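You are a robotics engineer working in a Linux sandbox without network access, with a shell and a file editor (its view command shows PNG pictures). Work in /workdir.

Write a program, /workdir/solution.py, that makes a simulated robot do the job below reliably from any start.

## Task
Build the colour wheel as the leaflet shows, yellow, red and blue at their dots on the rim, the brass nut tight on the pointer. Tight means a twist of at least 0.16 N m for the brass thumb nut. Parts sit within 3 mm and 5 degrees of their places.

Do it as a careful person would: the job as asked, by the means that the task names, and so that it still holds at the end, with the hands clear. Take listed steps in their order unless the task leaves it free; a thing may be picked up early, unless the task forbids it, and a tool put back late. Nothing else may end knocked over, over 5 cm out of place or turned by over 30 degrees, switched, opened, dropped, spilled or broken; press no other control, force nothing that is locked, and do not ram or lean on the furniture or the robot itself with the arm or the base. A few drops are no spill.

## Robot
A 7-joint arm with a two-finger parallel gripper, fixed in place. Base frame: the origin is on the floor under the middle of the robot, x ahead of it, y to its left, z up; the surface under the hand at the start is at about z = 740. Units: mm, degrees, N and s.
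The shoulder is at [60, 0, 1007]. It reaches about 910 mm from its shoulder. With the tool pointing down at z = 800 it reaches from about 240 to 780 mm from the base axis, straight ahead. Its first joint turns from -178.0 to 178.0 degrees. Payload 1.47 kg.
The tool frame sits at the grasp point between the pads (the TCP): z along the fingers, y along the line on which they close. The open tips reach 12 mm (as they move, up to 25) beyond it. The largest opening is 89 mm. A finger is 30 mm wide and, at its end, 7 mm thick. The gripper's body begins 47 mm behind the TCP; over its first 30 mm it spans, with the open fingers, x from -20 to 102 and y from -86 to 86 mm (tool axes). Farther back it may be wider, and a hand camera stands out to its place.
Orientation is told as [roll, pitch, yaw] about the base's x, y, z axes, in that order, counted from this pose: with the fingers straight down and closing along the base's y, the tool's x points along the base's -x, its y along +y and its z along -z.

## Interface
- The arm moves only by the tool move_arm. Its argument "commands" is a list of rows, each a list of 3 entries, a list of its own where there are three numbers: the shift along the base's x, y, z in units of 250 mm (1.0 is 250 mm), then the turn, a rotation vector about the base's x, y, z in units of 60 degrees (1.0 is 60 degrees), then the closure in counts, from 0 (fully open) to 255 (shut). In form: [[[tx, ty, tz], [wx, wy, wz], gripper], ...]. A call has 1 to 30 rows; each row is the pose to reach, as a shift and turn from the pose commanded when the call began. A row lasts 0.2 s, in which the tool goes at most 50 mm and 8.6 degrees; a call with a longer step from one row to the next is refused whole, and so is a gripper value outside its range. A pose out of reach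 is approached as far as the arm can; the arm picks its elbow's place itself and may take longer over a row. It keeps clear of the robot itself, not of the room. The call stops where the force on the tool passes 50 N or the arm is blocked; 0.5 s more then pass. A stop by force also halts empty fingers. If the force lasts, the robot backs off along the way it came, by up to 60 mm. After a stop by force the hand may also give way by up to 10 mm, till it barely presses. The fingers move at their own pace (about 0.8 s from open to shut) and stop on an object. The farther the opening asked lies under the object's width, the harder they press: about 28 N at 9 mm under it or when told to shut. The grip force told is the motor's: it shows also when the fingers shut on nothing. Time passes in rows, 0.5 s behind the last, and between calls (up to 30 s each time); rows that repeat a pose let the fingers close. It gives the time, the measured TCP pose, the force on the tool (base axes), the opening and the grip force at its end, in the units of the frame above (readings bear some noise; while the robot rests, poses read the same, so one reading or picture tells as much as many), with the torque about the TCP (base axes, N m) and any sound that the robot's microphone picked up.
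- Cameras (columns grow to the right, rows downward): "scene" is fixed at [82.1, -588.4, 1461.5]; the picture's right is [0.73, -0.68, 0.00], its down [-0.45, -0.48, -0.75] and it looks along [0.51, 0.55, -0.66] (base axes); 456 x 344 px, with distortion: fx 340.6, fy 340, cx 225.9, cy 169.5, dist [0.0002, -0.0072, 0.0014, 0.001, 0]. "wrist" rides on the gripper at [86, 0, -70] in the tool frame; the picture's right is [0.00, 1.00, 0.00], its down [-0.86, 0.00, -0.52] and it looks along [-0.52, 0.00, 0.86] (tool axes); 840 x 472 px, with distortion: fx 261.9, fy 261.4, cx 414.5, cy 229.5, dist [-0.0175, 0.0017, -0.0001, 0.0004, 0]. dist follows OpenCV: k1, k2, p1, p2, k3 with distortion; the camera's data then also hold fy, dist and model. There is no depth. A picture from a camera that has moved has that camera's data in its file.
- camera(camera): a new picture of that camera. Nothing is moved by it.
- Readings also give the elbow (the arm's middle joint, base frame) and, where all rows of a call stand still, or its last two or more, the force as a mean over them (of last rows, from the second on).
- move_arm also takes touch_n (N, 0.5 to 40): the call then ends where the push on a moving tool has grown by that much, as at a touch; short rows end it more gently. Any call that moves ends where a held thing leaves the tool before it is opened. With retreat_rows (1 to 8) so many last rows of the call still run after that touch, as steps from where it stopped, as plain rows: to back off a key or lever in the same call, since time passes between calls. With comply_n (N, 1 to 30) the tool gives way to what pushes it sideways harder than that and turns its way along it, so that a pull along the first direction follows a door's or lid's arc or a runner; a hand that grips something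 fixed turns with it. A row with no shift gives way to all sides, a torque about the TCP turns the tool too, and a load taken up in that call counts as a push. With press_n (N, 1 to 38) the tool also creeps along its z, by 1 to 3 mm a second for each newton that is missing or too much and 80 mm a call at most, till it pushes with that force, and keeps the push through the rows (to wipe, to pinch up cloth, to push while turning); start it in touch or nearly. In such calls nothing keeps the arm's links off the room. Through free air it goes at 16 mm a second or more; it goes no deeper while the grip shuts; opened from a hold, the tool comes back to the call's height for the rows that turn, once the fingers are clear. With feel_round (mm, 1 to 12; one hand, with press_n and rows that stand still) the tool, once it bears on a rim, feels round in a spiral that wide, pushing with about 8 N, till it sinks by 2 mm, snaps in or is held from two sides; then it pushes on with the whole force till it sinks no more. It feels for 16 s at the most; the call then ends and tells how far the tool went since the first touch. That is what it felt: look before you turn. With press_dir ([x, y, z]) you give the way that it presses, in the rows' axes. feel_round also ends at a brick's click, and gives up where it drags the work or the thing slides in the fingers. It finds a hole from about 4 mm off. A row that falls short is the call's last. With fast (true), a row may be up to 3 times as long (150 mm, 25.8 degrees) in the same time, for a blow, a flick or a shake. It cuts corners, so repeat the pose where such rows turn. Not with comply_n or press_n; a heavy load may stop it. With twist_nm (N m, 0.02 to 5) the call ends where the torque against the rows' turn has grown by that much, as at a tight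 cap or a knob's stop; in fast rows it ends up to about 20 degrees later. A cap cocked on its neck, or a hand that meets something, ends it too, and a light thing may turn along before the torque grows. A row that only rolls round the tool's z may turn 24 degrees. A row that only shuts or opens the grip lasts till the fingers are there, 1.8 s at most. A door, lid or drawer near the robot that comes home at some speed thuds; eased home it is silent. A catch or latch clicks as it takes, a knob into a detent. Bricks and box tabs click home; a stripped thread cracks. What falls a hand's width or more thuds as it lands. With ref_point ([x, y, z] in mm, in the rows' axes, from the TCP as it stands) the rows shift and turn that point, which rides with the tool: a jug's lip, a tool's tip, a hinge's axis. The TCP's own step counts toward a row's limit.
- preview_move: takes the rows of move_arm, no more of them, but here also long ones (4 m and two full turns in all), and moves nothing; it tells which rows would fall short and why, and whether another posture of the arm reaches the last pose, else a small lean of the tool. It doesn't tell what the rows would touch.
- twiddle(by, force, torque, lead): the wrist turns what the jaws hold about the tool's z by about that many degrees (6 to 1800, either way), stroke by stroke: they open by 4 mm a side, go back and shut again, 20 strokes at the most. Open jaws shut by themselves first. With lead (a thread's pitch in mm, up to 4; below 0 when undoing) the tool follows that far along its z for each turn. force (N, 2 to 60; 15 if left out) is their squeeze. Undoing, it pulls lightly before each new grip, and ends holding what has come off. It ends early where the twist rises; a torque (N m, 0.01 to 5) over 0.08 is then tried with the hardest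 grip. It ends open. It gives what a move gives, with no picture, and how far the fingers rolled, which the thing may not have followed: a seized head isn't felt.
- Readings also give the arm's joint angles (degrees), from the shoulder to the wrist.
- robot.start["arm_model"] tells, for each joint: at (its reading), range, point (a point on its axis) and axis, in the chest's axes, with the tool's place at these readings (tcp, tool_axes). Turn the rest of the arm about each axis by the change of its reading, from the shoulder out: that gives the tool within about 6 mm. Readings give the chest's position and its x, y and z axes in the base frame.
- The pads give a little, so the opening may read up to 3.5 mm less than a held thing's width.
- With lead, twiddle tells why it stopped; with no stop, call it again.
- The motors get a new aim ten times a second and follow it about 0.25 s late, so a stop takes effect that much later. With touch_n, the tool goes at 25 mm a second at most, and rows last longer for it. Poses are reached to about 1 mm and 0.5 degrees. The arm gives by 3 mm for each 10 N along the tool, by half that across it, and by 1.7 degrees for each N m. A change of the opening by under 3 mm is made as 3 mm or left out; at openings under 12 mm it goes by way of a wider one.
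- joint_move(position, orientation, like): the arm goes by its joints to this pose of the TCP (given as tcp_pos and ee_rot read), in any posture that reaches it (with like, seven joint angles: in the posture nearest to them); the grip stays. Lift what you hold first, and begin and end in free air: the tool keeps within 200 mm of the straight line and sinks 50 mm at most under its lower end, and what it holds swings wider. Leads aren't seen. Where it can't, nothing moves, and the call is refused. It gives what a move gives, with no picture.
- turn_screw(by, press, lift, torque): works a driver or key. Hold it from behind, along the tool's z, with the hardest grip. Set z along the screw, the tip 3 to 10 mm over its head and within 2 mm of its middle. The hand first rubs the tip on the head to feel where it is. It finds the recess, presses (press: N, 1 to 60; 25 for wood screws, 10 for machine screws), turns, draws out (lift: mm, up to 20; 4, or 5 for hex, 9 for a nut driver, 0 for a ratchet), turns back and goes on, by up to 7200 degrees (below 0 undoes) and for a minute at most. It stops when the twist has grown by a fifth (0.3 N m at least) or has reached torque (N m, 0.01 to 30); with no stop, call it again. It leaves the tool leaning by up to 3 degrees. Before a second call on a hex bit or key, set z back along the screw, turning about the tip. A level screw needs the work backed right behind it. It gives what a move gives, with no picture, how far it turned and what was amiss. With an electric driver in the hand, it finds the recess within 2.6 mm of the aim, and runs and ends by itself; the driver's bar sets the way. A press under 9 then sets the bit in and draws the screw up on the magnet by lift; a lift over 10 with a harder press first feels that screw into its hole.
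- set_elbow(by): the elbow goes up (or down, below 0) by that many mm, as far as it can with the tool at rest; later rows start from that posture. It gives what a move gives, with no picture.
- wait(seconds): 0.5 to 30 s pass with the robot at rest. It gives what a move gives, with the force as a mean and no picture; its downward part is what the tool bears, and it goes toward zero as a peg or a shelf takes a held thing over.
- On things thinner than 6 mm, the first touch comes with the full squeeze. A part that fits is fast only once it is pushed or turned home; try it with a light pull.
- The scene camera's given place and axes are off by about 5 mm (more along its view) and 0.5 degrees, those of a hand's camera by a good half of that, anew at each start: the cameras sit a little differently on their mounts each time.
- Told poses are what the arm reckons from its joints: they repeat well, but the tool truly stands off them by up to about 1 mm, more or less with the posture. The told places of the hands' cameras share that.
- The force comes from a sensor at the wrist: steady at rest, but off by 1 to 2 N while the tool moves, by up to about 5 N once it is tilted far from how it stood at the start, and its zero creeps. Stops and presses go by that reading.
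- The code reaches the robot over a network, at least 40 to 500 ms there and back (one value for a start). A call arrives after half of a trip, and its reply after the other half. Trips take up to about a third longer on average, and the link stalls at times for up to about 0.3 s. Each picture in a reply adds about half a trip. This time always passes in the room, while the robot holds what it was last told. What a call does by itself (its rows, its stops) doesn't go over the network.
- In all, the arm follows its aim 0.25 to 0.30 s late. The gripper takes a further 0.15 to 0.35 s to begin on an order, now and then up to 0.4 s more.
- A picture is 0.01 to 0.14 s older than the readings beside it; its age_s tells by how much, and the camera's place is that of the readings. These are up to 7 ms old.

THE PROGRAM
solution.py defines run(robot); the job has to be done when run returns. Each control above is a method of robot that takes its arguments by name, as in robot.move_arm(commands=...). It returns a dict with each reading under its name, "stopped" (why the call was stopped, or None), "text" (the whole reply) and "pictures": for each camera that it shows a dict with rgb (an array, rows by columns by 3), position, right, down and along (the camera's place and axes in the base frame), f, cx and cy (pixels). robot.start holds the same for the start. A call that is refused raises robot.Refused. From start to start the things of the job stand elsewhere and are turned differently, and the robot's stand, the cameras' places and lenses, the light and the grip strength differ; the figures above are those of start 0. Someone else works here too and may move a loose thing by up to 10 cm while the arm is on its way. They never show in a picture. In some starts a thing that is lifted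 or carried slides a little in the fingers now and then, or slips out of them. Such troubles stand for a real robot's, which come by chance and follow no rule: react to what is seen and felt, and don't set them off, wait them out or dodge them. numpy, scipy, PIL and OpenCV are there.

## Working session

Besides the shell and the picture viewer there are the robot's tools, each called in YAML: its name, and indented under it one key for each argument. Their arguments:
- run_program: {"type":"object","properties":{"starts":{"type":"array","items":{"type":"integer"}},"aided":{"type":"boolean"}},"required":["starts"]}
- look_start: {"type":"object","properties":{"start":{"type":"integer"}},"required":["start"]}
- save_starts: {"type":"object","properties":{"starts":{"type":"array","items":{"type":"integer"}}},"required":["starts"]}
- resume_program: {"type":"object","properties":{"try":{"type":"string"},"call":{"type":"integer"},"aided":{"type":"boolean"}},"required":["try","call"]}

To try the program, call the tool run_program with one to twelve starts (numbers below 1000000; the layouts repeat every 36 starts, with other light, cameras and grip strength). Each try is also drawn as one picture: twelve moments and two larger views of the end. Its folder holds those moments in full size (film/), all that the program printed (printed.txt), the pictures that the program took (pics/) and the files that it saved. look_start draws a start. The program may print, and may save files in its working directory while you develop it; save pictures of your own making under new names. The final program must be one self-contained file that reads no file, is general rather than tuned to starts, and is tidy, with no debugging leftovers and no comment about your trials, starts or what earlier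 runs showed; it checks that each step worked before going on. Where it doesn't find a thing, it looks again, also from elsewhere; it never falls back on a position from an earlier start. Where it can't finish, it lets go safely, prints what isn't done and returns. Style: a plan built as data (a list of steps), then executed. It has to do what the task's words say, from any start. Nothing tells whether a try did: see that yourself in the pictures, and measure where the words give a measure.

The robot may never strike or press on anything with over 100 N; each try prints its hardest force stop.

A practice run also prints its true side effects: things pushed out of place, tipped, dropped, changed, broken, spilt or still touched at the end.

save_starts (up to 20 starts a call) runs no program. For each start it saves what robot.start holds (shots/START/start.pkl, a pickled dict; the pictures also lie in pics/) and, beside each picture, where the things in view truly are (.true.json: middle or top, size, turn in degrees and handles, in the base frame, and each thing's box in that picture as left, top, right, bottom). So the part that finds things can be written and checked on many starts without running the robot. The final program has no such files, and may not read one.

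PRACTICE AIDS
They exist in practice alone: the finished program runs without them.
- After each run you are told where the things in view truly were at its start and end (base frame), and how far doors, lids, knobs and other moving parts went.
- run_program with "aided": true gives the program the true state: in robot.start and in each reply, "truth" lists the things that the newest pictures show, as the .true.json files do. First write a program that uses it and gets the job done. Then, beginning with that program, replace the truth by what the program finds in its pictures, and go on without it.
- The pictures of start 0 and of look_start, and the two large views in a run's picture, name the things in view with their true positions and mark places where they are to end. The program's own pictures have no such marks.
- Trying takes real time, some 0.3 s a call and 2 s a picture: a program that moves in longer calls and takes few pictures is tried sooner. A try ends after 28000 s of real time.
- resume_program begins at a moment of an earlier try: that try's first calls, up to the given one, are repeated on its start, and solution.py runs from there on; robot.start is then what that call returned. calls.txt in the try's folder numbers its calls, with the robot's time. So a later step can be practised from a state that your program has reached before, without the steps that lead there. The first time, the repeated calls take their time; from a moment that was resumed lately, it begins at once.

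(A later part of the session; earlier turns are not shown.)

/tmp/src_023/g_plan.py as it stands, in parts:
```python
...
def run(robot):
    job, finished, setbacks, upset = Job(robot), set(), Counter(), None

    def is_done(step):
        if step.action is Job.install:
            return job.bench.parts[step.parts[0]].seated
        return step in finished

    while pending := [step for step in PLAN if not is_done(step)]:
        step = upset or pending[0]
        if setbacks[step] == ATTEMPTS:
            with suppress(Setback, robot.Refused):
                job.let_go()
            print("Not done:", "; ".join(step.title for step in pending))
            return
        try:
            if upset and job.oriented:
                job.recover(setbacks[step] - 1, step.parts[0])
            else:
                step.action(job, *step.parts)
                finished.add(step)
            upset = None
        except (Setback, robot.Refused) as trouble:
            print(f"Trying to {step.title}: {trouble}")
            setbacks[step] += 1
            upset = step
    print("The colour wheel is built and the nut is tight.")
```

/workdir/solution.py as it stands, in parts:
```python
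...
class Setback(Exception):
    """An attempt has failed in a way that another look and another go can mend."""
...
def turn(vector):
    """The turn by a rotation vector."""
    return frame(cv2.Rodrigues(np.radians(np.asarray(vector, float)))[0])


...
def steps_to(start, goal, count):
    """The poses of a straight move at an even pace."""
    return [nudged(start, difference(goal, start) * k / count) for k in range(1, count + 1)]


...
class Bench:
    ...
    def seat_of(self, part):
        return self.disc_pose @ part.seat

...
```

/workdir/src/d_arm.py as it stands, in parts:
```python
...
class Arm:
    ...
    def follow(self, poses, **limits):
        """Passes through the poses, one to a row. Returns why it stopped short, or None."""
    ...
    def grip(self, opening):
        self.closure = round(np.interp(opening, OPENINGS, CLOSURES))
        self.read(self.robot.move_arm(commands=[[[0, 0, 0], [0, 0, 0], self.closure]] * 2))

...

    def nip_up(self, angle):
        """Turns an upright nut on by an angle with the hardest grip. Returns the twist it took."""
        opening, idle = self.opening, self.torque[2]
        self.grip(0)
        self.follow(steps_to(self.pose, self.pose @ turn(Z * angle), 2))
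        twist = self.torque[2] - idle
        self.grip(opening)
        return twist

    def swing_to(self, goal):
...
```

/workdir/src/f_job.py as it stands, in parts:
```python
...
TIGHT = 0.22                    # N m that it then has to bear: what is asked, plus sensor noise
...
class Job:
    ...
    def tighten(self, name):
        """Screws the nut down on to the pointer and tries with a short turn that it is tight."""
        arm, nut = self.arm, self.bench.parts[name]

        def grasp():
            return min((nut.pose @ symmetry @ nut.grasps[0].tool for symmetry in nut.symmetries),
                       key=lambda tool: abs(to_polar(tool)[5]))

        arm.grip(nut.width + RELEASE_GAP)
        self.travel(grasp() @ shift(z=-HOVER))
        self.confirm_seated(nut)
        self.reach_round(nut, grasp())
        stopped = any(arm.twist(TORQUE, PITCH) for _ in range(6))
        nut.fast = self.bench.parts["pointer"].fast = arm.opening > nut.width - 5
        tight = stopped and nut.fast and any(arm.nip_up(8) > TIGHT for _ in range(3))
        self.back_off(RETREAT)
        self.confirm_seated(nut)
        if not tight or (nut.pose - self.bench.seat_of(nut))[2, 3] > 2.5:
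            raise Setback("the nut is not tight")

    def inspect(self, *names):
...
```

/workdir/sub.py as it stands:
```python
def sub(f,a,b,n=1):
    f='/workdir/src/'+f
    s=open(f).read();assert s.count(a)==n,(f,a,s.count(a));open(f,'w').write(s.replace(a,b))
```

View /workdir/runs/028_start31/film.png

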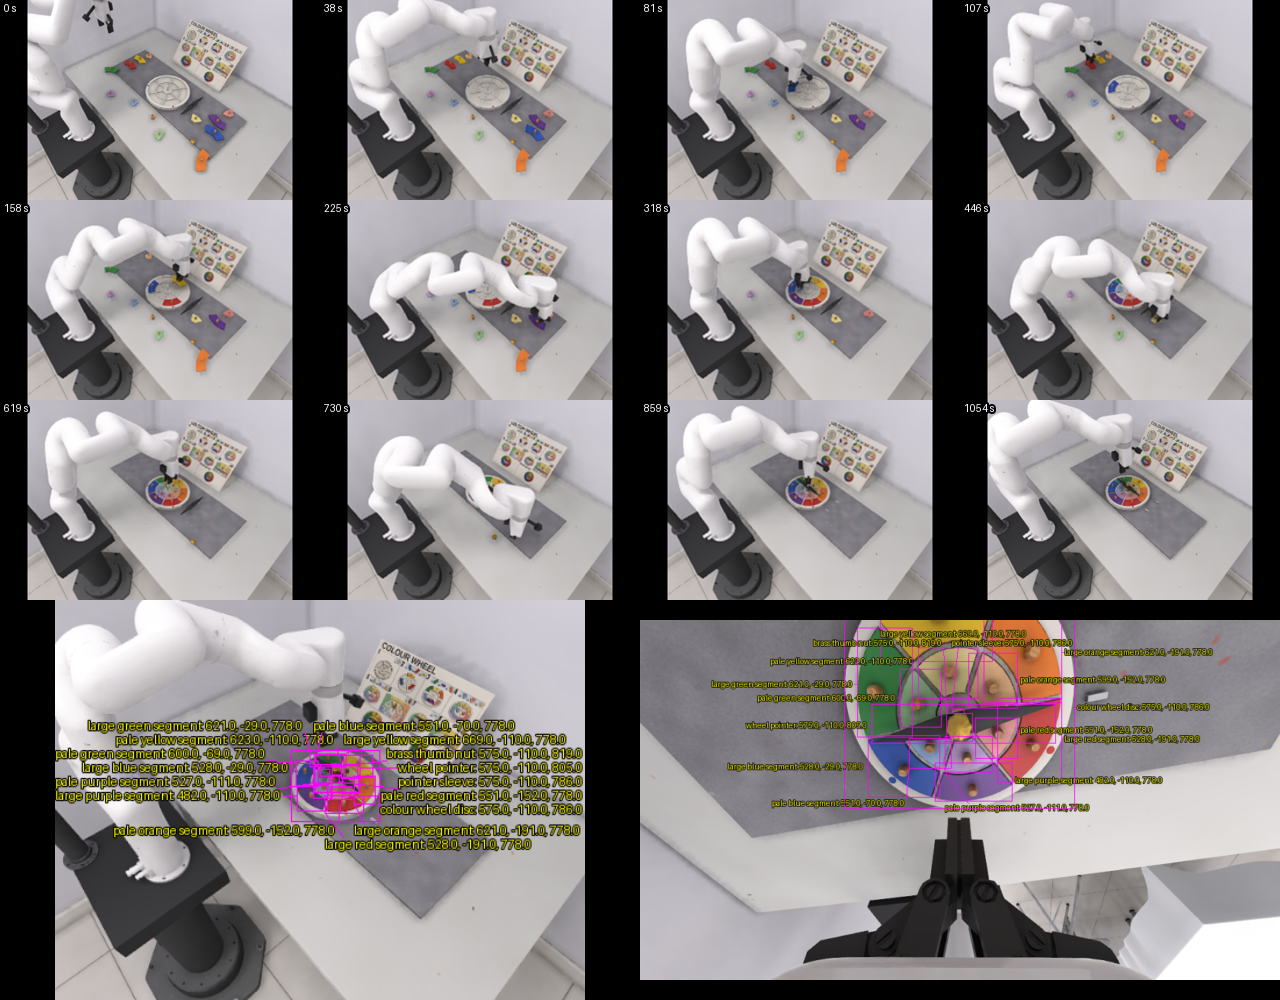

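```bash
cd /workdir && grep -c feel runs/028_*/trace.txt; grep -n "plan\|feel" runs/028_start26/trace.txt | cut -c1-170 | sed -n 1,130p; head -5 runs/028_start26/calls.txt; tail -12 runs/028_start26/calls.txt | cut -c1-200
```

```text
runs/028_start26/trace.txt:57
runs/028_start27/trace.txt:34
runs/028_start28/trace.txt:35
runs/028_start29/trace.txt:36
runs/028_start31/trace.txt:39
runs/028_start32/trace.txt:35
24:  plan large blue False exact False cost 1.5 w 12.8 spin 120 [-49. 761. 790.  -4. -19. -11.] [-59. 561. 780. -10. -16. -31.]
28:  plan large blue False exact False cost 1.5 w 12.8 spin 120 [-49. 761. 790.  -4. -19. -11.] [-59. 561. 780. -10. -16. -31.]
31:  feel False off [ 0.09 -0.06  0.37] F [-0.4, 0.2, -0.4] call 25
33:  feel True off [0.05 0.36 4.34] F [-0.2, 0.0, 0.0] call 28
54:  plan large blue True exact True cost 0.0 w 12.8 spin 180 [-59. 564. 777.  -0.   0.  29.] [-15. 484. 802.  -0.  -0. 135.]
57:  plan large blue True exact True cost 0.0 w 12.8 spin 180 [-59. 564. 777.  -0.   0.  28.] [-15. 484. 802.  -0.  -0. 135.]
60:  feel False off [0.12 0.15 0.13] F [-0.1, -0.1, 0.0] call 48
66:  feel False off [ 0.55 -0.18  2.32] F [-0.3, 0.0, 2.5] call 56
70:  plan large red True exact True cost 0.0 w 12.8 spin 180 [ 17. 526. 785.   0.  -0. -17.] [-32. 553. 802.  -0.  -0. -88.]
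73:  plan large red True exact True cost 0.0 w 12.8 spin 180 [ 17. 526. 786.   1.   1. -17.] [-32. 553. 802.  -0.  -0. -88.]
76:  feel False off [-0.26 -0.4   0.55] F [0.0, -0.1, 0.2] call 67
82:  feel True off [-0.03  0.06  2.17] F [-0.1, -0.2, 0.7] call 75
86:  plan large yellow True exact True cost 0.0 w 12.8 spin -90 [ 15. 669. 785.   1.  -1. -77.] [-19. 649. 802.  -0.  -0. 109.]
89:  plan large yellow True exact True cost 0.0 w 12.8 spin -90 [ 14. 668. 786.   0.  -0. -78.] [-19. 649. 802.  -0.  -0. 109.]
92:  feel False off [-0.45 -0.62 -0.14] F [0.2, 0.1, 0.2] call 86
98:  feel True off [ 0.4  -0.3   2.37] F [0.4, -0.1, 0.9] call 94
102:  plan large green True exact True cost 0.0 w 12.8 spin 0 [ 32. 411. 781.  -3.  -6.  18.] [ -13.  579.  802.   -0.    0. -107.]
105:  plan large green True exact True cost 0.0 w 12.8 spin 0 [ 32. 410. 782.  -4.  -6.  18.] [ -13.  579.  802.   -0.    0. -107.]
108:  feel False off [ 0.72 -0.61 -0.53] F [0.1, 0.2, 0.3] call 105
114:  feel True off [0.18 0.42 2.6 ] F [0.1, -0.2, 0.5] call 114
118:  plan large purple False exact False cost 1.5 w 12.8 spin -45 [-42. 751. 790.  -1. -19.  -0.] [-59. 560. 780.   5. -18.  14.]
121:  plan large purple False exact False cost 1.5 w 12.8 spin -45 [-42. 751. 791.  -0. -19.  -0.] [-59. 560. 780.   5. -18.  14.]
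124:  feel False off [ 0.11 -0.28  0.03] F [-0.3, 0.1, -0.1] call 125
126:  feel True off [ 0.38 -0.85  4.38] F [-0.4, 0.4, 0.0] call 129
143:  plan large purple True exact True cost 0.0 w 12.8 spin 0 [-59. 564. 777.  -0.   0.  58.] [-27. 468. 802.  -0.  -0.  27.]
146:  plan large purple True exact True cost 0.0 w 12.8 spin 0 [-59. 564. 777.  -0.   0.  58.] [-27. 468. 802.  -0.  -0.  27.]
149:  feel False off [ 0.64 -0.03  0.28] F [0.1, -0.4, 0.3] call 148
155:  feel True off [-0.03  0.06  2.31] F [0.0, -0.1, 0.4] call 155
159:  plan large orange True exact True cost 0.8 w 12.8 spin 165 [-57. 702. 789.  -8.  -7. 127.] [-28. 639. 805.   7.   7. -47.]
162:  plan large orange True exact True cost 0.8 w 12.8 spin 165 [-57. 702. 789.  -8.  -6. 126.] [-28. 639. 805.   7.   7. -47.]
165:  feel False off [-0.18  0.71  0.52] F [0.2, 0.1, -0.4] call 165
171:  feel True off [ 0.   -0.22  1.79] F [0.7, 0.1, 0.5] call 173
175:  plan pale blue True exact True cost 0.0 w 12.8 spin 15 [-15. 248. 776.  -0.   0. -48.] [-19. 519. 801.  -0.  -0. -26.]
179:  plan pale blue True exact True cost 0.0 w 12.8 spin 15 [-15. 248. 776.  -0.   0. -48.] [-19. 519. 801.  -0.  -0. -26.]
182:  feel False off [0.3  0.16 0.01] F [0.2, 0.0, 0.1] call 186
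188:  feel True off [-0.33  0.47  2.89] F [0.2, -0.3, -0.3] call 193
192:  plan pale red False exact False cost 2.2 w 12.8 spin 180 [-34. 799. 791. -12. -26. -24.] [-56. 521. 781. -16. -23. -34.]
195:  plan pale red False exact False cost 2.2 w 12.8 spin 180 [-34. 799. 791. -12. -26. -24.] [-56. 521. 781. -16. -23. -34.]
198:  feel False off [ 0.21  0.31 -0.42] F [-0.4, 0.2, -0.3] call 203
200:  feel True off [-0.09 -0.16  4.59] F [0.1, 0.0, -0.3] call 207
213:  plan pale red True exact True cost 0.0 w 12.8 spin -90 [-56. 526. 778.  -0.   0.  55.] [-27. 553. 802.  -0.  -0.  -3.]
216:  plan pale red True exact True cost 0.0 w 12.8 spin -90 [-56. 526. 777.  -0.   0.  55.] [-27. 553. 802.  -0.  -0.  -3.]
219:  feel False off [-0.35  0.52 -0.06] F [0.1, -0.2, 0.2] call 225
225:  feel True off [ 0.4  -0.26  2.69] F [0.4, -0.1, 0.4] call 232
229:  plan pale yellow True exact True cost 0.0 w 12.8 spin -75 [-50. 648. 787.  -0.  -0. -25.] [-21. 603. 802.  -0.  -0. 125.]
232:  plan pale yellow True exact True cost 0.0 w 12.8 spin -75 [-50. 648. 787.  -0.  -0. -25.] [-21. 603. 802.  -0.  -0. 125.]
235:  feel False off [-0.13 -0.26 -0.06] F [0.1, -0.3, 0.0] call 242
241:  feel True off [-0.    0.48  2.62] F [0.1, -0.2, 0.8] call 251
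245:  plan pale green True exact True cost 0.0 w 12.8 spin 90 [-49. 473. 777.   0.   0.  37.] [-17. 566. 802.  -0.  -0. -13.]
248:  plan pale green True exact True cost 0.0 w 12.8 spin 90 [-49. 472. 777.  -1.  -0.  37.] [-17. 566. 802.  -0.  -0. -13.]
251:  feel False off [0.04 0.3  0.29] F [0.3, -0.2, 0.2] call 262
257:  feel True off [-0.11  0.49  2.74] F [0.1, -0.5, 0.2] call 270
261:  plan pale purple True exact True cost 0.0 w 12.8 spin 90 [-27. 344. 776.  -1.   0. -39.] [-24. 512. 802.  -0.  -0. 114.]
264:  plan pale purple True exact True cost 0.0 w 12.8 spin 90 [-27. 345. 777.  -1.   1. -40.] [-24. 512. 802.  -0.  -0. 114.]
267:  feel False off [-0.49  0.11  0.12] F [0.1, -0.2, 0.1] call 280
273:  feel True off [ 0.34 -0.13  7.49] F [0.2, -0.1, 0.0] call 288
278:  feel True off [0.1  0.5  8.55] F [-0.1, -0.3, -0.1] call 294
280:  feel True off [-0.6   0.3   8.75] F [-0.2, -0.3, 0.4] call 298
282:  feel True off [-0.5   0.31  3.25] F [0.2, -0.6, 0.5] call 301
286:  plan pale orange True exact True cost 0.0 w 12.8 spin -90 [  3. 533. 785.   1.   0.  97.] [-25. 597. 802.  -0.  -0.  55.]
289:  plan pale orange True exact True cost 0.0 w 12.8 spin -90 [  3. 532. 785.   1.  -0.  97.] [-25. 597. 802.  -0.  -0.  55.]
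292:  feel False off [ 0.07 -0.13  0.13] F [0.3, -0.6, 0.0] call 311
298:  feel True off [ 0.49 -0.13  7.74] F [-0.1, -0.3, 0.1] call 319
303:  feel True off [ 0.4  -0.46  3.1 ] F [0.0, -0.7, 0.8] call 325
323:  plan sleeve True exact True cost 0.0 w 21.9 spin 0 [-39. 355. 776.  -0.   0.   8.] [-22. 557. 808.  -0.   0.  -8.]
326:  plan sleeve True exact True cost 0.0 w 21.9 spin 0 [-39. 355. 776.  -0.   0.   5.] [-22. 557. 808.  -0.   0.  -8.]
329:  feel False off [0.29 0.56 0.85] F [0.1, -0.8, 0.1] call 340
335:  feel True off [ 0.09 -0.21 10.11] F [-0.3, -0.6, 0.3] call 348
340:  feel True off [-0.28  0.2   7.87] F [-0.1, -0.7, 0.5] call 354
342:  feel True off [-0.08 -0.4   8.77] F [0.3, -1.0, 0.4] call 358
344:  feel True off [-0.48 -0.39  8.67] F [0.0, -0.5, 0.1] call 362
346:  feel True off [ 0.12 -0.19  8.37] F [-0.2, -0.6, 0.3] call 366
348:  feel True off [0.12 0.   8.37] F [-0.3, -0.5, 0.2] call 370
350:  feel True off [ 0.22 -0.3   8.77] F [-0.1, -0.7, 0.6] call 374
352:  feel True off [ 0.22 -0.5   8.97] F [-0.1, -0.6, 0.4] call 378
354:  feel True off [-0.15  0.06  8.87] F [0.3, -1.0, 0.5] call 380
356:  feel True off [ 0.28 -0.24  8.87] F [-0.1, -0.7, 0.3] call 384
358:  feel False off [-0.23  0.13  0.27] F [-0.1, -0.9, -0.1] call 388
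359:  feel True off [ 0.1  -0.4  38.67] F [-0.2, -0.6, 0.8] call 389
363:  plan pointer True exact True cost 0.0 w 24.0 spin 0 [-35. 669. 784.  -1.  -1.  35.] [-22. 557. 828.  -0.  -0. -68.]
366:  plan pointer True exact True cost 0.0 w 24.0 spin 0 [-35. 669. 784.  -2.  -1.  35.] [-22. 557. 828.  -0.  -0. -68.]
369:  feel False off [-0.72 -0.17 -0.62] F [0.2, -0.7, 0.0] call 400
375:  feel True off [-0.11  0.12  9.67] F [-0.4, -0.9, 0.1] call 408
380:  feel True off [-0.21 -0.04  9.12] F [-0.2, -0.4, -0.5] call 414
382:  feel True off [ 0.19 -0.34 10.01] F [0.0, -0.7, 0.0] call 418
384:  feel True off [-0.91 -0.53  8.92] F [-0.4, -0.7, -0.4] call 422
386:  feel False off [ 0.19  0.17 -0.18] F [-0.6, -0.8, -0.2] call 426
387:  feel True off [-0.    0.1  11.12] F [-0.9, -0.8, 0.1] call 427
393:  plan nut True exact True cost 0.0 w 25.0 spin 0 [-59. 465. 775.  -0.   0.   9.] [-22. 557. 844.  -0.  -0.  22.]
397:  plan nut True exact True cost 0.0 w 25.0 spin 0 [-59. 465. 775.  -0.   0.   8.] [-22. 557. 844.  -0.  -0.  22.]
400:  feel False off [-0.58 -0.74 -0.25] F [-0.2, -0.7, -0.1] call 442
406:  feel True off [-0.35  0.25  2.08] F [0.1, -0.7, 0.3] call 450
413:  feel False off [-0.43 -0.51 -0.52] F [-0.2, -0.7, -0.3] call 458
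1 2.1 s move_arm
2 5.9 s joint_move
3 7.0 s move_arm
4 7.1 s camera
5 9.7 s move_arm
459 908.3 s twiddle
460 970.8 s twiddle
461 996.5 s twiddle
462 998.2 s move_arm
463 999.2 s move_arm
464 1000.7 s move_arm
465 1002.4 s move_arm
466 1002.5 s camera
467 1004.4 s move_arm
468 1009.4 s move_arm
469 1012.9 s move_arm
470 1013.0 s camera
```

```bash
cd /workdir && grep -H calib runs/028_*/trace.txt | cut -c1-200; sed -n 320,362p runs/028_start26/trace.txt | cut -c1-170; for r in runs/02[0-8]_*; do [ -f $r/trace.txt ] && awk -v r=$r '/plan/{name=$2" "$3} /settle/{c[name]++} END{s=""; for(k in c) if(c[k]>1) s=s" "k":"c[k]; print r, s}' $r/trace.txt; done
```

```text
runs/028_start26/trace.txt:calib [-0.58 -0.67 -0.92 -0.07  0.04 -0.21] [ 575.6  -211.8   772.01   -0.1     0.23] [ 597.69 -211.66  749.01   -0.05    0.  ]
runs/028_start27/trace.txt:calib [ 1.45  2.02  3.75  0.13 -0.32  0.23] [575.82  -9.7  771.81   0.14   0.14] [597.87  -9.95 748.81   0.17   0.  ]
runs/028_start28/trace.txt:calib [-2.71 -1.9  -3.52  0.13  0.25 -0.35] [574.41 -11.73 769.88  -0.05   0.1 ] [595.84 -11.51 746.87  -0.03   0.  ]
runs/028_start29/trace.txt:calib [1.8  2.5  3.64 0.26 0.14 0.53] [574.68 -10.59 772.47  -0.04   0.15] [596.81  -9.86 749.47  -0.01   0.  ]
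runs/028_start31/trace.txt:calib [-1.69  0.2   2.29 -0.09  0.02 -0.1 ] [ 575.68 -108.83  771.22    0.02    0.05] [ 597.22 -108.81  748.22    0.04    0.  ]
runs/028_start32/trace.txt:calib [-0.27  0.21  1.5  -0.09  0.14 -0.23] [575.82  88.26 772.2   -0.14   0.16] [597.81  88.97 749.19  -0.14   0.  ]
  seated? pale orange [ 0.2  -0.31  2.46  0.18  0.56  0.56] 0.93 rise 2.7
   look 333
   fit sleeve 4 [ 336.04 -223.6   754.51   -0.9     0.  ] 0.88
  plan sleeve True exact True cost 0.0 w 21.9 spin 0 [-39. 355. 776.  -0.   0.   8.] [-22. 557. 808.  -0.   0.  -8.]
   look 336
   fit sleeve 5 [ 336.   -223.62  754.51  145.94    0.  ] 0.91
  plan sleeve True exact True cost 0.0 w 21.9 spin 0 [-39. 355. 776.  -0.   0.   5.] [-22. 557. 808.  -0.   0.  -8.]
   look 338
   fit sleeve 6 [ 335.73 -223.55  754.51  147.28    0.  ] 0.89
  feel False off [0.29 0.56 0.85] F [0.1, -0.8, 0.1] call 340
  took 20.4 [-16.2   1.9 -22.4 152.6   1.5  25.8  -7.3] t 657.7
   look 344
   disc True [ 575.79 -211.72  772.03   -0.09    0.06]
   grip sleeve [-0.    0.27 -1.13  0.01 -0.01 -0.25] 0.69 at [ 575.97 -211.71  851.49  150.05    0.73]
  settle [-0.42 -0.02  0.31 -0.16 -0.01  0.15]
  feel True off [ 0.09 -0.21 10.11] F [-0.3, -0.6, 0.3] call 348
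   look 350
   disc True [ 575.16 -211.84  772.07   -0.08    0.03]
   grip sleeve [-1.01  0.09 -0.01  0.    0.16 -0.22] 0.94 at [ 574.92 -211.89  842.21  150.27    0.95]
  settle [-0.28  0.2   0.07 -0.01  0.32 -0.15]
  feel True off [-0.28  0.2   7.87] F [-0.1, -0.7, 0.5] call 354
  settle [-0.08 -0.3  -0.13  0.37 -0.02 -0.05]
  feel True off [-0.08 -0.4   8.77] F [0.3, -1.0, 0.4] call 358
  settle [ 0.12 -1.    0.97  0.08 -0.31 -0.05]
  feel True off [-0.48 -0.39  8.67] F [0.0, -0.5, 0.1] call 362
  settle [ 0.22 -0.7   0.07 -0.21 -0.02 -0.15]
  feel True off [ 0.12 -0.19  8.37] F [-0.2, -0.6, 0.3] call 366
  settle [-0.28 -0.3  -0.03  0.14 -0.22 -0.15]
  feel True off [0.12 0.   8.37] F [-0.3, -0.5, 0.2] call 370
  settle [ 0.52 -0.11 -0.43  0.14 -0.22 -0.15]
  feel True off [ 0.22 -0.3   8.77] F [-0.1, -0.7, 0.6] call 374
  settle [ 0.32 -0.71 -0.23  0.14 -0.22 -0.15]
  feel True off [ 0.22 -0.5   8.97] F [-0.1, -0.6, 0.4] call 378
  settle [-0.15  0.05  0.07 -0.16  0.07 -0.15]
  feel True off [-0.15  0.06  8.87] F [0.3, -1.0, 0.5] call 380
  settle [ 0.08  0.06  0.77  0.19 -0.14  0.35]
  feel True off [ 0.28 -0.24  8.87] F [-0.1, -0.7, 0.3] call 384
  settle [-0.53 -0.48  0.07 -0.19  0.2  -0.15]
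  feel False off [-0.23  0.13  0.27] F [-0.1, -0.9, -0.1] call 388
  feel True off [ 0.1  -0.4  38.67] F [-0.2, -0.6, 0.8] call 389
   look 393
   disc True [ 575.3  -211.68  771.86   -0.09    0.04]
  seated? sleeve [-0.01 -0.    1.55  0.    0.01 -3.27] 0.83 rise 1.5
runs/020_start0  pale green:2 sleeve True:2
runs/021_start11  sleeve True:2
runs/021_start12 
runs/021_start13  sleeve True:2
runs/021_start14 
runs/022_start11  sleeve True:2 large yellow:2
runs/022_start12  pale green:2 sleeve True:2 large green:2
runs/022_start13  pale blue:2
runs/022_start14  pale orange:2
runs/022_start15  nut True:4
runs/022_start16 
runs/023_start17 
runs/023_start18 
runs/023_start19  sleeve True:2
runs/023_start20  pale orange:2 sleeve True:2
runs/023_start21  sleeve True:2 nut True:2
runs/023_start22  pale purple:7
runs/023_start23  pale orange:2 sleeve True:2 nut True:2
runs/023_start24 
runs/023_start25  pale purple:2
runs/023_start30 
runs/028_start26  pale orange:2 sleeve True:11 pale purple:4 pointer True:5
runs/028_start27  pale orange:2
runs/028_start28 
runs/028_start29  large purple:2
runs/028_start31  sleeve True:2
runs/028_start32 
```

```bash
cd /workdir && cat > /tmp/e.py <<'EOF'
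from sub import sub
sub('d_arm.py','''    def nip_up(self, angle):
        """Turns an upright nut on by an angle with the hardest grip. Returns the twist it took."""
        opening, idle = self.opening, self.torque[2]
        self.grip(0)
        self.follow(steps_to(self.pose, self.pose @ turn(Z * angle), 2))
        twist = self.torque[2] - idle
        self.grip(opening)
        return twist
''','''    def nip_up(self, torque):
        """Turns an upright nut on in short steps until it bears a torque. Returns what it bore."""
        opening, idle = self.opening, self.torque[2]
        self.grip(0)
        for _ in range(3):
            self.follow(steps_to(self.pose, self.pose @ turn(Z * 8), 2))
            borne = self.torque[2] - idle
            if borne >= torque:
                break
        self.grip(opening)
        return borne
''')
sub('f_job.py','''        tight = stopped and nut.fast and any(arm.nip_up(8) > TIGHT for _ in range(3))
''','''        borne = arm.nip_up(TIGHT) if stopped and nut.fast else 0.0
''')
sub('f_job.py','''        if not tight or (nut.pose - self.bench.seat_of(nut))[2, 3] > 2.5:
            raise Setback("the nut is not tight")
''','''        if borne < TIGHT or (nut.pose - self.bench.seat_of(nut))[2, 3] > 2.5:
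            raise Setback("the nut is not tight")
        print(f"The nut bears a twist of {borne:.2f} N m.")
''')
sub('g_plan.py','''print("The colour wheel is built and the nut is tight.")''','''print("The colour wheel is built.")''')
EOF
PYTHONPATH=/workdir python /tmp/e.py; ./mk.sh; awk 'length>100' solution.py | head; grep -n "def tighten" -A24 solution.py; rm -rf /tmp/src_028; cp -r src /tmp/src_028
```

```text
1647 solution.py
1575:    def tighten(self, name):
1576-        """Screws the nut down on to the pointer and tries with a short turn that it is tight."""
1577-        arm, nut = self.arm, self.bench.parts[name]
1578-
1579-        def grasp():
1580-            return min((nut.pose @ symmetry @ nut.grasps[0].tool for symmetry in nut.symmetries),
1581-                       key=lambda tool: abs(to_polar(tool)[5]))
1582-
1583-        arm.grip(nut.width + RELEASE_GAP)
1584-        self.travel(grasp() @ shift(z=-HOVER))
1585-        self.confirm_seated(nut)
1586-        self.reach_round(nut, grasp())
1587-        stopped = any(arm.twist(TORQUE, PITCH) for _ in range(6))
1588-        nut.fast = self.bench.parts["pointer"].fast = arm.opening > nut.width - 5
1589-        borne = arm.nip_up(TIGHT) if stopped and nut.fast else 0.0
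1590-        self.back_off(RETREAT)
1591-        self.confirm_seated(nut)
1592-        if borne < TIGHT or (nut.pose - self.bench.seat_of(nut))[2, 3] > 2.5:
1593-            raise Setback("the nut is not tight")
1594-        print(f"The nut bears a twist of {borne:.2f} N m.")
1595-
1596-    def inspect(self, *names):
1597-        """Checks the parts once more, which leaves the hand well above the wheel."""
1598-        self.arm.grip(0)
1599-        for part in self.astray([self.bench.parts[name] for name in names]):
```

run_program:
  starts: [213,214,215,233,234,240]

```text
start 213: the program ran to its end; ended at 1046 s after 417 calls; force stops 0; side effects: none; picture: runs/029_start213/film.png
truly, at the start (base frame, mm): large yellow segment middle [629.0, 500.0, 762.0], turned 173.0 degrees; pale yellow segment middle [547.0, -153.0, 762.0], turned -62.0 degrees; large orange segment middle [357.0, -81.0, 753.0], turned -144.0 degrees; pale orange segment middle [704.0, 361.0, 762.0], turned 101.0 degrees; large red segment middle [558.0, 505.0, 762.0], turned 0.0 degrees; pale red segment middle [631.0, -105.0, 762.0], turned 0.0 degrees; large purple segment middle [651.0, -263.0, 762.0], turned 27.0 degrees; pale purple segment middle [364.0, 217.0, 753.0], turned -127.0 degrees; large blue segment middle [372.0, -274.0, 753.0], turned 13.0 degrees; pale blue segment middle [344.0, 310.0, 753.0], turned 59.0 degrees; large green segment middle [415.0, 457.0, 759.0], turned 50.0 degrees; pale green segment middle [341.0, 93.0, 753.0], turned -70.0 degrees; pointer sleeve middle [454.0, 333.0, 763.0], turned 119.0 degrees; wheel pointer middle [607.0, -33.0, 761.0], turned 0.0 degrees; brass thumb nut middle [544.0, -82.0, 759.0], turned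 44.0 degrees; colour wheel disc middle [575.0, 140.0, 786.0], turned -90.0 degrees
truly, at the end (base frame, mm): large yellow segment middle [669.0, 140.0, 778.0], turned 0.0 degrees; pale yellow segment middle [623.0, 140.0, 778.0], turned -1.0 degrees; large orange segment middle [622.0, 59.0, 778.0], turned -60.0 degrees; pale orange segment middle [599.0, 99.0, 778.0], turned -60.0 degrees; large red segment middle [527.0, 58.0, 778.0], turned -120.0 degrees; pale red segment middle [551.0, 98.0, 778.0], turned -120.0 degrees; large purple segment middle [481.0, 140.0, 778.0], turned 180.0 degrees; pale purple segment middle [527.0, 139.0, 778.0], turned 179.0 degrees; large blue segment middle [527.0, 221.0, 778.0], turned 120.0 degrees; pale blue segment middle [551.0, 181.0, 778.0], turned 120.0 degrees; large green segment middle [622.0, 220.0, 778.0], turned 60.0 degrees; pale green segment middle [599.0, 182.0, 778.0], turned 60.0 degrees; pointer sleeve middle [575.0, 139.0, 786.0], turned 86.0 degrees; wheel pointer middle [575.0, 140.0, 805.0], turned 89.0 degrees; brass thumb nut middle [575.0, 140.0, 819.0], turned 44.0 degrees; colour wheel disc middle [575.0, 140.0, 786.0], turned -90.0 degrees
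Trying to set in the large blue segment: a move ended early: stopped in row 4: the held thing left the tool; the commanded pose is now the measured one
Trying to set in the large yellow segment: a move ended early: stopped in row 5: the held thing left the tool; the commanded pose is now the measured one
Trying to set in the large green segment: the large green is no longer where it was seen
The nut bears a twist of 0.35 N m.
The colour wheel is built.

start 214: the program ran to its end; ended at 932 s after 347 calls; force stops 0; side effects: none; picture: runs/029_start214/film.png
truly, at the start (base frame, mm): large yellow segment middle [682.0, 378.0, 762.0], turned 36.0 degrees; pale yellow segment middle [551.0, -255.0, 762.0], turned 0.0 degrees; large orange segment middle [405.0, -355.0, 759.0], turned -113.0 degrees; pale orange segment middle [567.0, 220.0, 762.0], turned 103.0 degrees; large red segment middle [558.0, 355.0, 762.0], turned 0.0 degrees; pale red segment middle [631.0, -255.0, 762.0], turned 0.0 degrees; large purple segment middle [731.0, -335.0, 762.0], turned 32.0 degrees; pale purple segment middle [323.0, 326.0, 753.0], turned -58.0 degrees; large blue segment middle [521.0, -461.0, 760.0], turned 108.0 degrees; pale blue segment middle [348.0, 203.0, 753.0], turned -126.0 degrees; large green segment middle [473.0, 355.0, 762.0], turned 0.0 degrees; pale green segment middle [523.0, -348.0, 762.0], turned 145.0 degrees; pointer sleeve middle [406.0, 35.0, 754.0], turned 95.0 degrees; wheel pointer middle [607.0, -183.0, 761.0], turned 0.0 degrees; brass thumb nut middle [391.0, -110.0, 750.0], turned 155.0 degrees; colour wheel disc middle [575.0, -10.0, 786.0], turned -90.0 degrees
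truly, at the end (base frame, mm): large yellow segment middle [668.0, -11.0, 778.0], turned 1.0 degrees; pale yellow segment middle [623.0, -10.0, 778.0], turned 0.0 degrees; large orange segment middle [622.0, -92.0, 778.0], turned -60.0 degrees; pale orange segment middle [599.0, -53.0, 778.0], turned -60.0 degrees; large red segment middle [527.0, -92.0, 778.0], turned -120.0 degrees; pale red segment middle [551.0, -52.0, 778.0], turned -120.0 degrees; large purple segment middle [481.0, -11.0, 778.0], turned -179.0 degrees; pale purple segment middle [527.0, -10.0, 778.0], turned 180.0 degrees; large blue segment middle [528.0, 71.0, 778.0], turned 120.0 degrees; pale blue segment middle [551.0, 31.0, 778.0], turned 120.0 degrees; large green segment middle [621.0, 71.0, 778.0], turned 60.0 degrees; pale green segment middle [599.0, 31.0, 778.0], turned 59.0 degrees; pointer sleeve middle [575.0, -11.0, 786.0], turned 113.0 degrees; wheel pointer middle [575.0, -10.0, 805.0], turned 90.0 degrees; brass thumb nut middle [575.0, -11.0, 819.0], turned 135.0 degrees; colour wheel disc middle [575.0, -11.0, 786.0], turned -90.0 degrees
The nut bears a twist of 0.31 N m.
The colour wheel is built.

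start 215: the program ran to its end; ended at 931 s after 377 calls; force stops 0; side effects: none; picture: runs/029_start215/film.png
truly, at the start (base frame, mm): large yellow segment middle [745.0, 308.0, 762.0], turned -99.0 degrees; pale yellow segment middle [327.0, -103.0, 753.0], turned -21.0 degrees; large orange segment middle [334.0, -331.0, 753.0], turned -48.0 degrees; pale orange segment middle [623.0, 297.0, 762.0], turned 4.0 degrees; large red segment middle [558.0, 355.0, 762.0], turned 0.0 degrees; pale red segment middle [579.0, -238.0, 762.0], turned -105.0 degrees; large purple segment middle [733.0, -401.0, 762.0], turned -104.0 degrees; pale purple segment middle [471.0, 306.0, 762.0], turned 12.0 degrees; large blue segment middle [558.0, -375.0, 762.0], turned 0.0 degrees; pale blue segment middle [438.0, 440.0, 760.0], turned 127.0 degrees; large green segment middle [343.0, 211.0, 753.0], turned 98.0 degrees; pale green segment middle [479.0, -366.0, 762.0], turned 146.0 degrees; pointer sleeve middle [403.0, -23.0, 754.0], turned -87.0 degrees; wheel pointer middle [607.0, -183.0, 761.0], turned 0.0 degrees; brass thumb nut middle [364.0, -219.0, 750.0], turned 172.0 degrees; colour wheel disc middle [575.0, -10.0, 786.0], turned -90.0 degrees
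truly, at the end (base frame, mm): large yellow segment middle [668.0, -10.0, 778.0], turned 0.0 degrees; pale yellow segment middle [623.0, -11.0, 778.0], turned 0.0 degrees; large orange segment middle [621.0, -92.0, 778.0], turned -60.0 degrees; pale orange segment middle [599.0, -52.0, 778.0], turned -60.0 degrees; large red segment middle [528.0, -92.0, 778.0], turned -120.0 degrees; pale red segment middle [550.0, -52.0, 778.0], turned -120.0 degrees; large purple segment middle [481.0, -11.0, 778.0], turned 180.0 degrees; pale purple segment middle [527.0, -10.0, 778.0], turned 179.0 degrees; large blue segment middle [529.0, 71.0, 778.0], turned 120.0 degrees; pale blue segment middle [551.0, 32.0, 778.0], turned 120.0 degrees; large green segment middle [622.0, 71.0, 778.0], turned 60.0 degrees; pale green segment middle [599.0, 31.0, 778.0], turned 60.0 degrees; pointer sleeve middle [575.0, -11.0, 786.0], turned -86.0 degrees; wheel pointer middle [575.0, -10.0, 805.0], turned 90.0 degrees; brass thumb nut middle [575.0, -10.0, 819.0], turned 180.0 degrees; colour wheel disc middle [575.0, -10.0, 786.0], turned -90.0 degrees
The nut bears a twist of 0.23 N m.
The colour wheel is built.

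start 233: the program ran to its end; ended at 827 s after 365 calls; force stops 0; side effects: none; picture: runs/029_start233/film.png
truly, at the start (base frame, mm): large yellow segment middle [643.0, 405.0, 762.0], turned 0.0 degrees; pale yellow segment middle [387.0, -309.0, 753.0], turned 114.0 degrees; large orange segment middle [424.0, -387.0, 761.0], turned 86.0 degrees; pale orange segment middle [731.0, 329.0, 762.0], turned -56.0 degrees; large red segment middle [558.0, 405.0, 762.0], turned 0.0 degrees; pale red segment middle [631.0, -205.0, 762.0], turned 0.0 degrees; large purple segment middle [737.0, -339.0, 762.0], turned -177.0 degrees; pale purple segment middle [558.0, 240.0, 762.0], turned 100.0 degrees; large blue segment middle [553.0, -359.0, 762.0], turned -171.0 degrees; pale blue segment middle [365.0, 109.0, 753.0], turned -56.0 degrees; large green segment middle [404.0, 396.0, 759.0], turned -51.0 degrees; pale green segment middle [320.0, -106.0, 753.0], turned 68.0 degrees; pointer sleeve middle [460.0, 266.0, 763.0], turned -65.0 degrees; wheel pointer middle [607.0, -133.0, 761.0], turned 0.0 degrees; brass thumb nut middle [316.0, -38.0, 750.0], turned 119.0 degrees
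truly, at the end (base frame, mm): large yellow segment middle [668.0, 40.0, 778.0], turned 1.0 degrees; pale yellow segment middle [622.0, 40.0, 778.0], turned 0.0 degrees; large orange segment middle [622.0, -41.0, 778.0], turned -60.0 degrees; pale orange segment middle [598.0, -1.0, 778.0], turned -60.0 degrees; large red segment middle [528.0, -41.0, 778.0], turned -120.0 degrees; pale red segment middle [550.0, -1.0, 778.0], turned -120.0 degrees; large purple segment middle [481.0, 40.0, 778.0], turned -180.0 degrees; pale purple segment middle [527.0, 40.0, 778.0], turned 180.0 degrees; large blue segment middle [527.0, 121.0, 778.0], turned 120.0 degrees; pale blue segment middle [550.0, 81.0, 778.0], turned 120.0 degrees; large green segment middle [621.0, 121.0, 778.0], turned 61.0 degrees; pale green segment middle [598.0, 82.0, 778.0], turned 61.0 degrees; pointer sleeve middle [574.0, 41.0, 786.0], turned -84.0 degrees; wheel pointer middle [575.0, 41.0, 805.0], turned 90.0 degrees; brass thumb nut middle [574.0, 40.0, 819.0], turned 90.0 degrees; colour wheel disc middle [574.0, 40.0, 786.0], turned -90.0 degrees
The nut bears a twist of 0.34 N m.
The colour wheel is built.

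start 234: the program ran to its end; ended at 825 s after 339 calls; force stops 0; side effects: none; picture: runs/029_start234/film.png
truly, at the start (base frame, mm): large yellow segment middle [682.0, 356.0, 762.0], turned 156.0 degrees; pale yellow segment middle [551.0, -255.0, 762.0], turned 0.0 degrees; large orange segment middle [395.0, -391.0, 758.0], turned 58.0 degrees; pale orange segment middle [631.0, 230.0, 762.0], turned 0.0 degrees; large red segment middle [334.0, 291.0, 753.0], turned -19.0 degrees; pale red segment middle [737.0, -329.0, 762.0], turned 155.0 degrees; large purple segment middle [643.0, -375.0, 762.0], turned 0.0 degrees; pale purple segment middle [383.0, -22.0, 753.0], turned 18.0 degrees; large blue segment middle [522.0, -430.0, 762.0], turned 164.0 degrees; pale blue segment middle [555.0, 189.0, 762.0], turned 87.0 degrees; large green segment middle [522.0, 389.0, 762.0], turned 154.0 degrees; pale green segment middle [471.0, -255.0, 762.0], turned 0.0 degrees; pointer sleeve middle [391.0, 61.0, 754.0], turned 138.0 degrees; wheel pointer middle [607.0, -183.0, 761.0], turned 0.0 degrees; brass thumb nut middle [378.0, -133.0, 750.0], turned -132.0 degrees; colour wheel disc middle [575.0, -10.0, 786.0], turned -90.0 degrees
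truly, at the end (base frame, mm): large yellow segment middle [669.0, -10.0, 778.0], turned 0.0 degrees; pale yellow segment middle [623.0, -10.0, 778.0], turned 0.0 degrees; large orange segment middle [623.0, -91.0, 778.0], turned -60.0 degrees; pale orange segment middle [599.0, -52.0, 778.0], turned -60.0 degrees; large red segment middle [528.0, -91.0, 778.0], turned -120.0 degrees; pale red segment middle [551.0, -51.0, 778.0], turned -120.0 degrees; large purple segment middle [482.0, -10.0, 778.0], turned 180.0 degrees; pale purple segment middle [527.0, -10.0, 778.0], turned 179.0 degrees; large blue segment middle [528.0, 71.0, 778.0], turned 120.0 degrees; pale blue segment middle [551.0, 31.0, 778.0], turned 120.0 degrees; large green segment middle [622.0, 72.0, 778.0], turned 60.0 degrees; pale green segment middle [599.0, 31.0, 778.0], turned 60.0 degrees; pointer sleeve middle [575.0, -10.0, 786.0], turned 157.0 degrees; wheel pointer middle [575.0, -10.0, 805.0], turned 90.0 degrees; brass thumb nut middle [575.0, -10.0, 819.0], turned -135.0 degrees; colour wheel disc middle [575.0, -10.0, 786.0], turned -90.0 degrees
The nut bears a twist of 0.33 N m.
The colour wheel is built.

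start 240: the program ran to its end; ended at 966 s after 374 calls; force stops 0; side effects: none; picture: runs/029_start240/film.png
truly, at the start (base frame, mm): large yellow segment middle [670.0, 509.0, 762.0], turned -24.0 degrees; pale yellow segment middle [551.0, -155.0, 762.0], turned 0.0 degrees; large orange segment middle [451.0, -356.0, 762.0], turned 16.0 degrees; pale orange segment middle [645.0, 352.0, 762.0], turned 62.0 degrees; large red segment middle [558.0, 455.0, 762.0], turned 0.0 degrees; pale red segment middle [631.0, -155.0, 762.0], turned 0.0 degrees; large purple segment middle [658.0, -316.0, 762.0], turned 45.0 degrees; pale purple segment middle [306.0, 364.0, 753.0], turned -114.0 degrees; large blue segment middle [558.0, -275.0, 762.0], turned 0.0 degrees; pale blue segment middle [551.0, 330.0, 762.0], turned 0.0 degrees; large green segment middle [448.0, 466.0, 762.0], turned -83.0 degrees; pale green segment middle [366.0, -190.0, 753.0], turned 104.0 degrees; pointer sleeve middle [348.0, 72.0, 754.0], turned 147.0 degrees; wheel pointer middle [607.0, -83.0, 761.0], turned 0.0 degrees; brass thumb nut middle [457.0, -140.0, 759.0], turned -125.0 degrees
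truly, at the end (base frame, mm): large yellow segment middle [669.0, 90.0, 778.0], turned 0.0 degrees; pale yellow segment middle [622.0, 90.0, 778.0], turned 0.0 degrees; large orange segment middle [622.0, 9.0, 778.0], turned -60.0 degrees; pale orange segment middle [599.0, 48.0, 778.0], turned -60.0 degrees; large red segment middle [528.0, 9.0, 778.0], turned -120.0 degrees; pale red segment middle [550.0, 49.0, 778.0], turned -120.0 degrees; large purple segment middle [480.0, 90.0, 778.0], turned -180.0 degrees; pale purple segment middle [526.0, 90.0, 778.0], turned -180.0 degrees; large blue segment middle [528.0, 171.0, 778.0], turned 120.0 degrees; pale blue segment middle [551.0, 131.0, 778.0], turned 120.0 degrees; large green segment middle [621.0, 172.0, 778.0], turned 60.0 degrees; pale green segment middle [599.0, 131.0, 778.0], turned 60.0 degrees; pointer sleeve middle [575.0, 90.0, 786.0], turned 141.0 degrees; wheel pointer middle [574.0, 90.0, 805.0], turned 89.0 degrees; brass thumb nut middle [574.0, 90.0, 819.0], turned -137.0 degrees; colour wheel disc middle [574.0, 90.0, 786.0], turned -90.0 degrees
Trying to set in the pale blue segment: the pale blue is no longer where it was seen
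The nut bears a twist of 0.38 N m.
The colour wheel is built.
```

View /workdir/runs/029_start213/film.png

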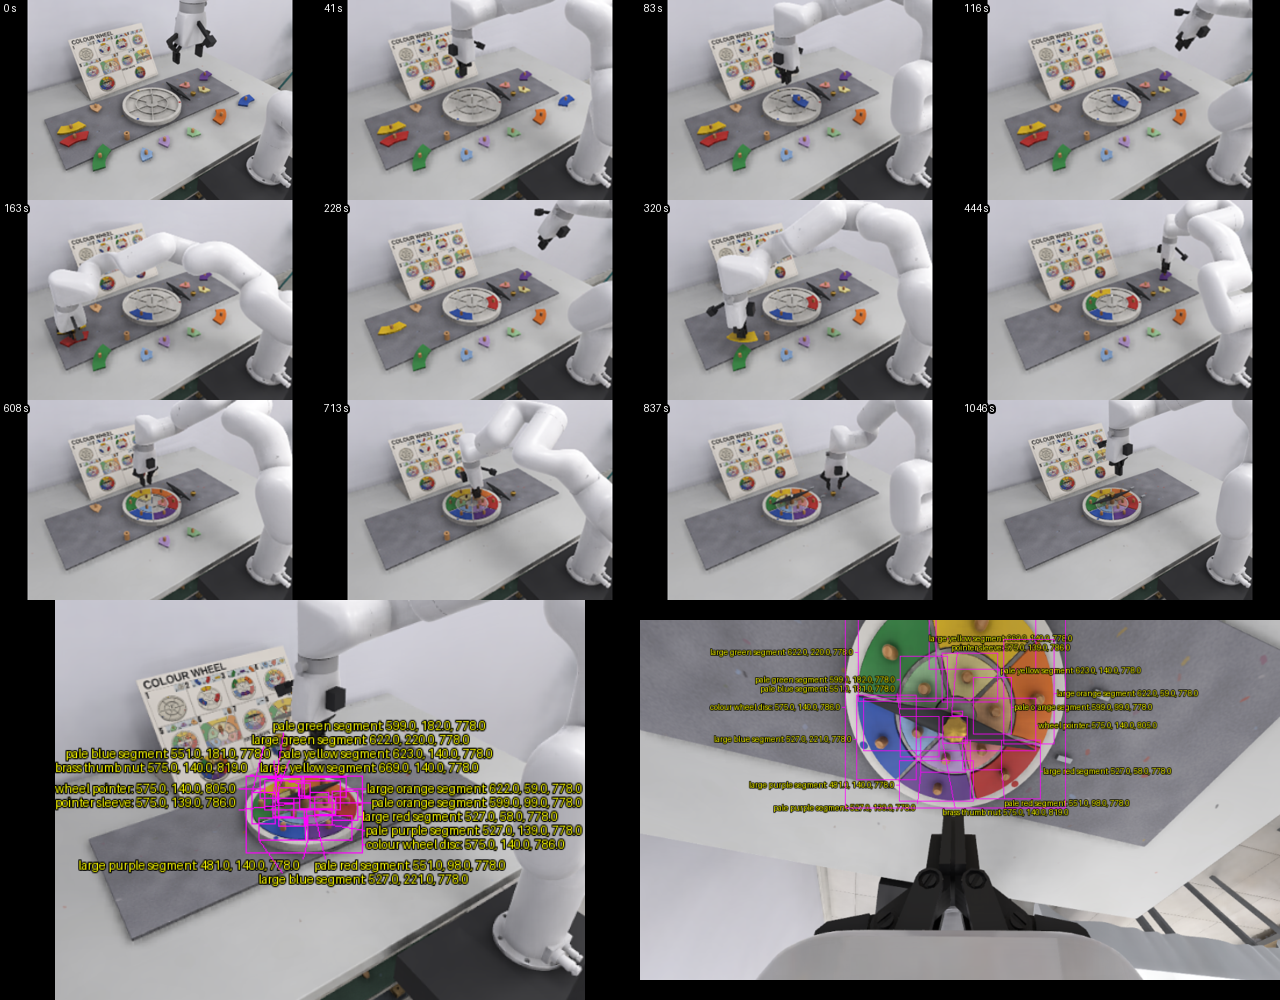

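```bash
cd /workdir; ls runs/029_start213 runs/029_start213/film; ls runs/029_start213/pics | tail -4; cat runs/029_start213/printed.txt
```

```text
runs/029_start213:
calls.txt
film
film.png
pics
printed.txt
solution.py

runs/029_start213/film:
00_0s.png
01_41s.png
02_83s.png
03_116s.png
04_163s.png
05_228s.png
06_320s.png
07_444s.png
08_608s.png
09_713s.png
10_837s.png
11_1046s.png
468_wrist.json
468_wrist.png
471_wrist.json
471_wrist.png
Trying to set in the large blue segment: a move ended early: stopped in row 4: the held thing left the tool; the commanded pose is now the measured one
Trying to set in the large yellow segment: a move ended early: stopped in row 5: the held thing left the tool; the commanded pose is now the measured one
Trying to set in the large green segment: the large green is no longer where it was seen
The nut bears a twist of 0.35 N m.
The colour wheel is built.
```

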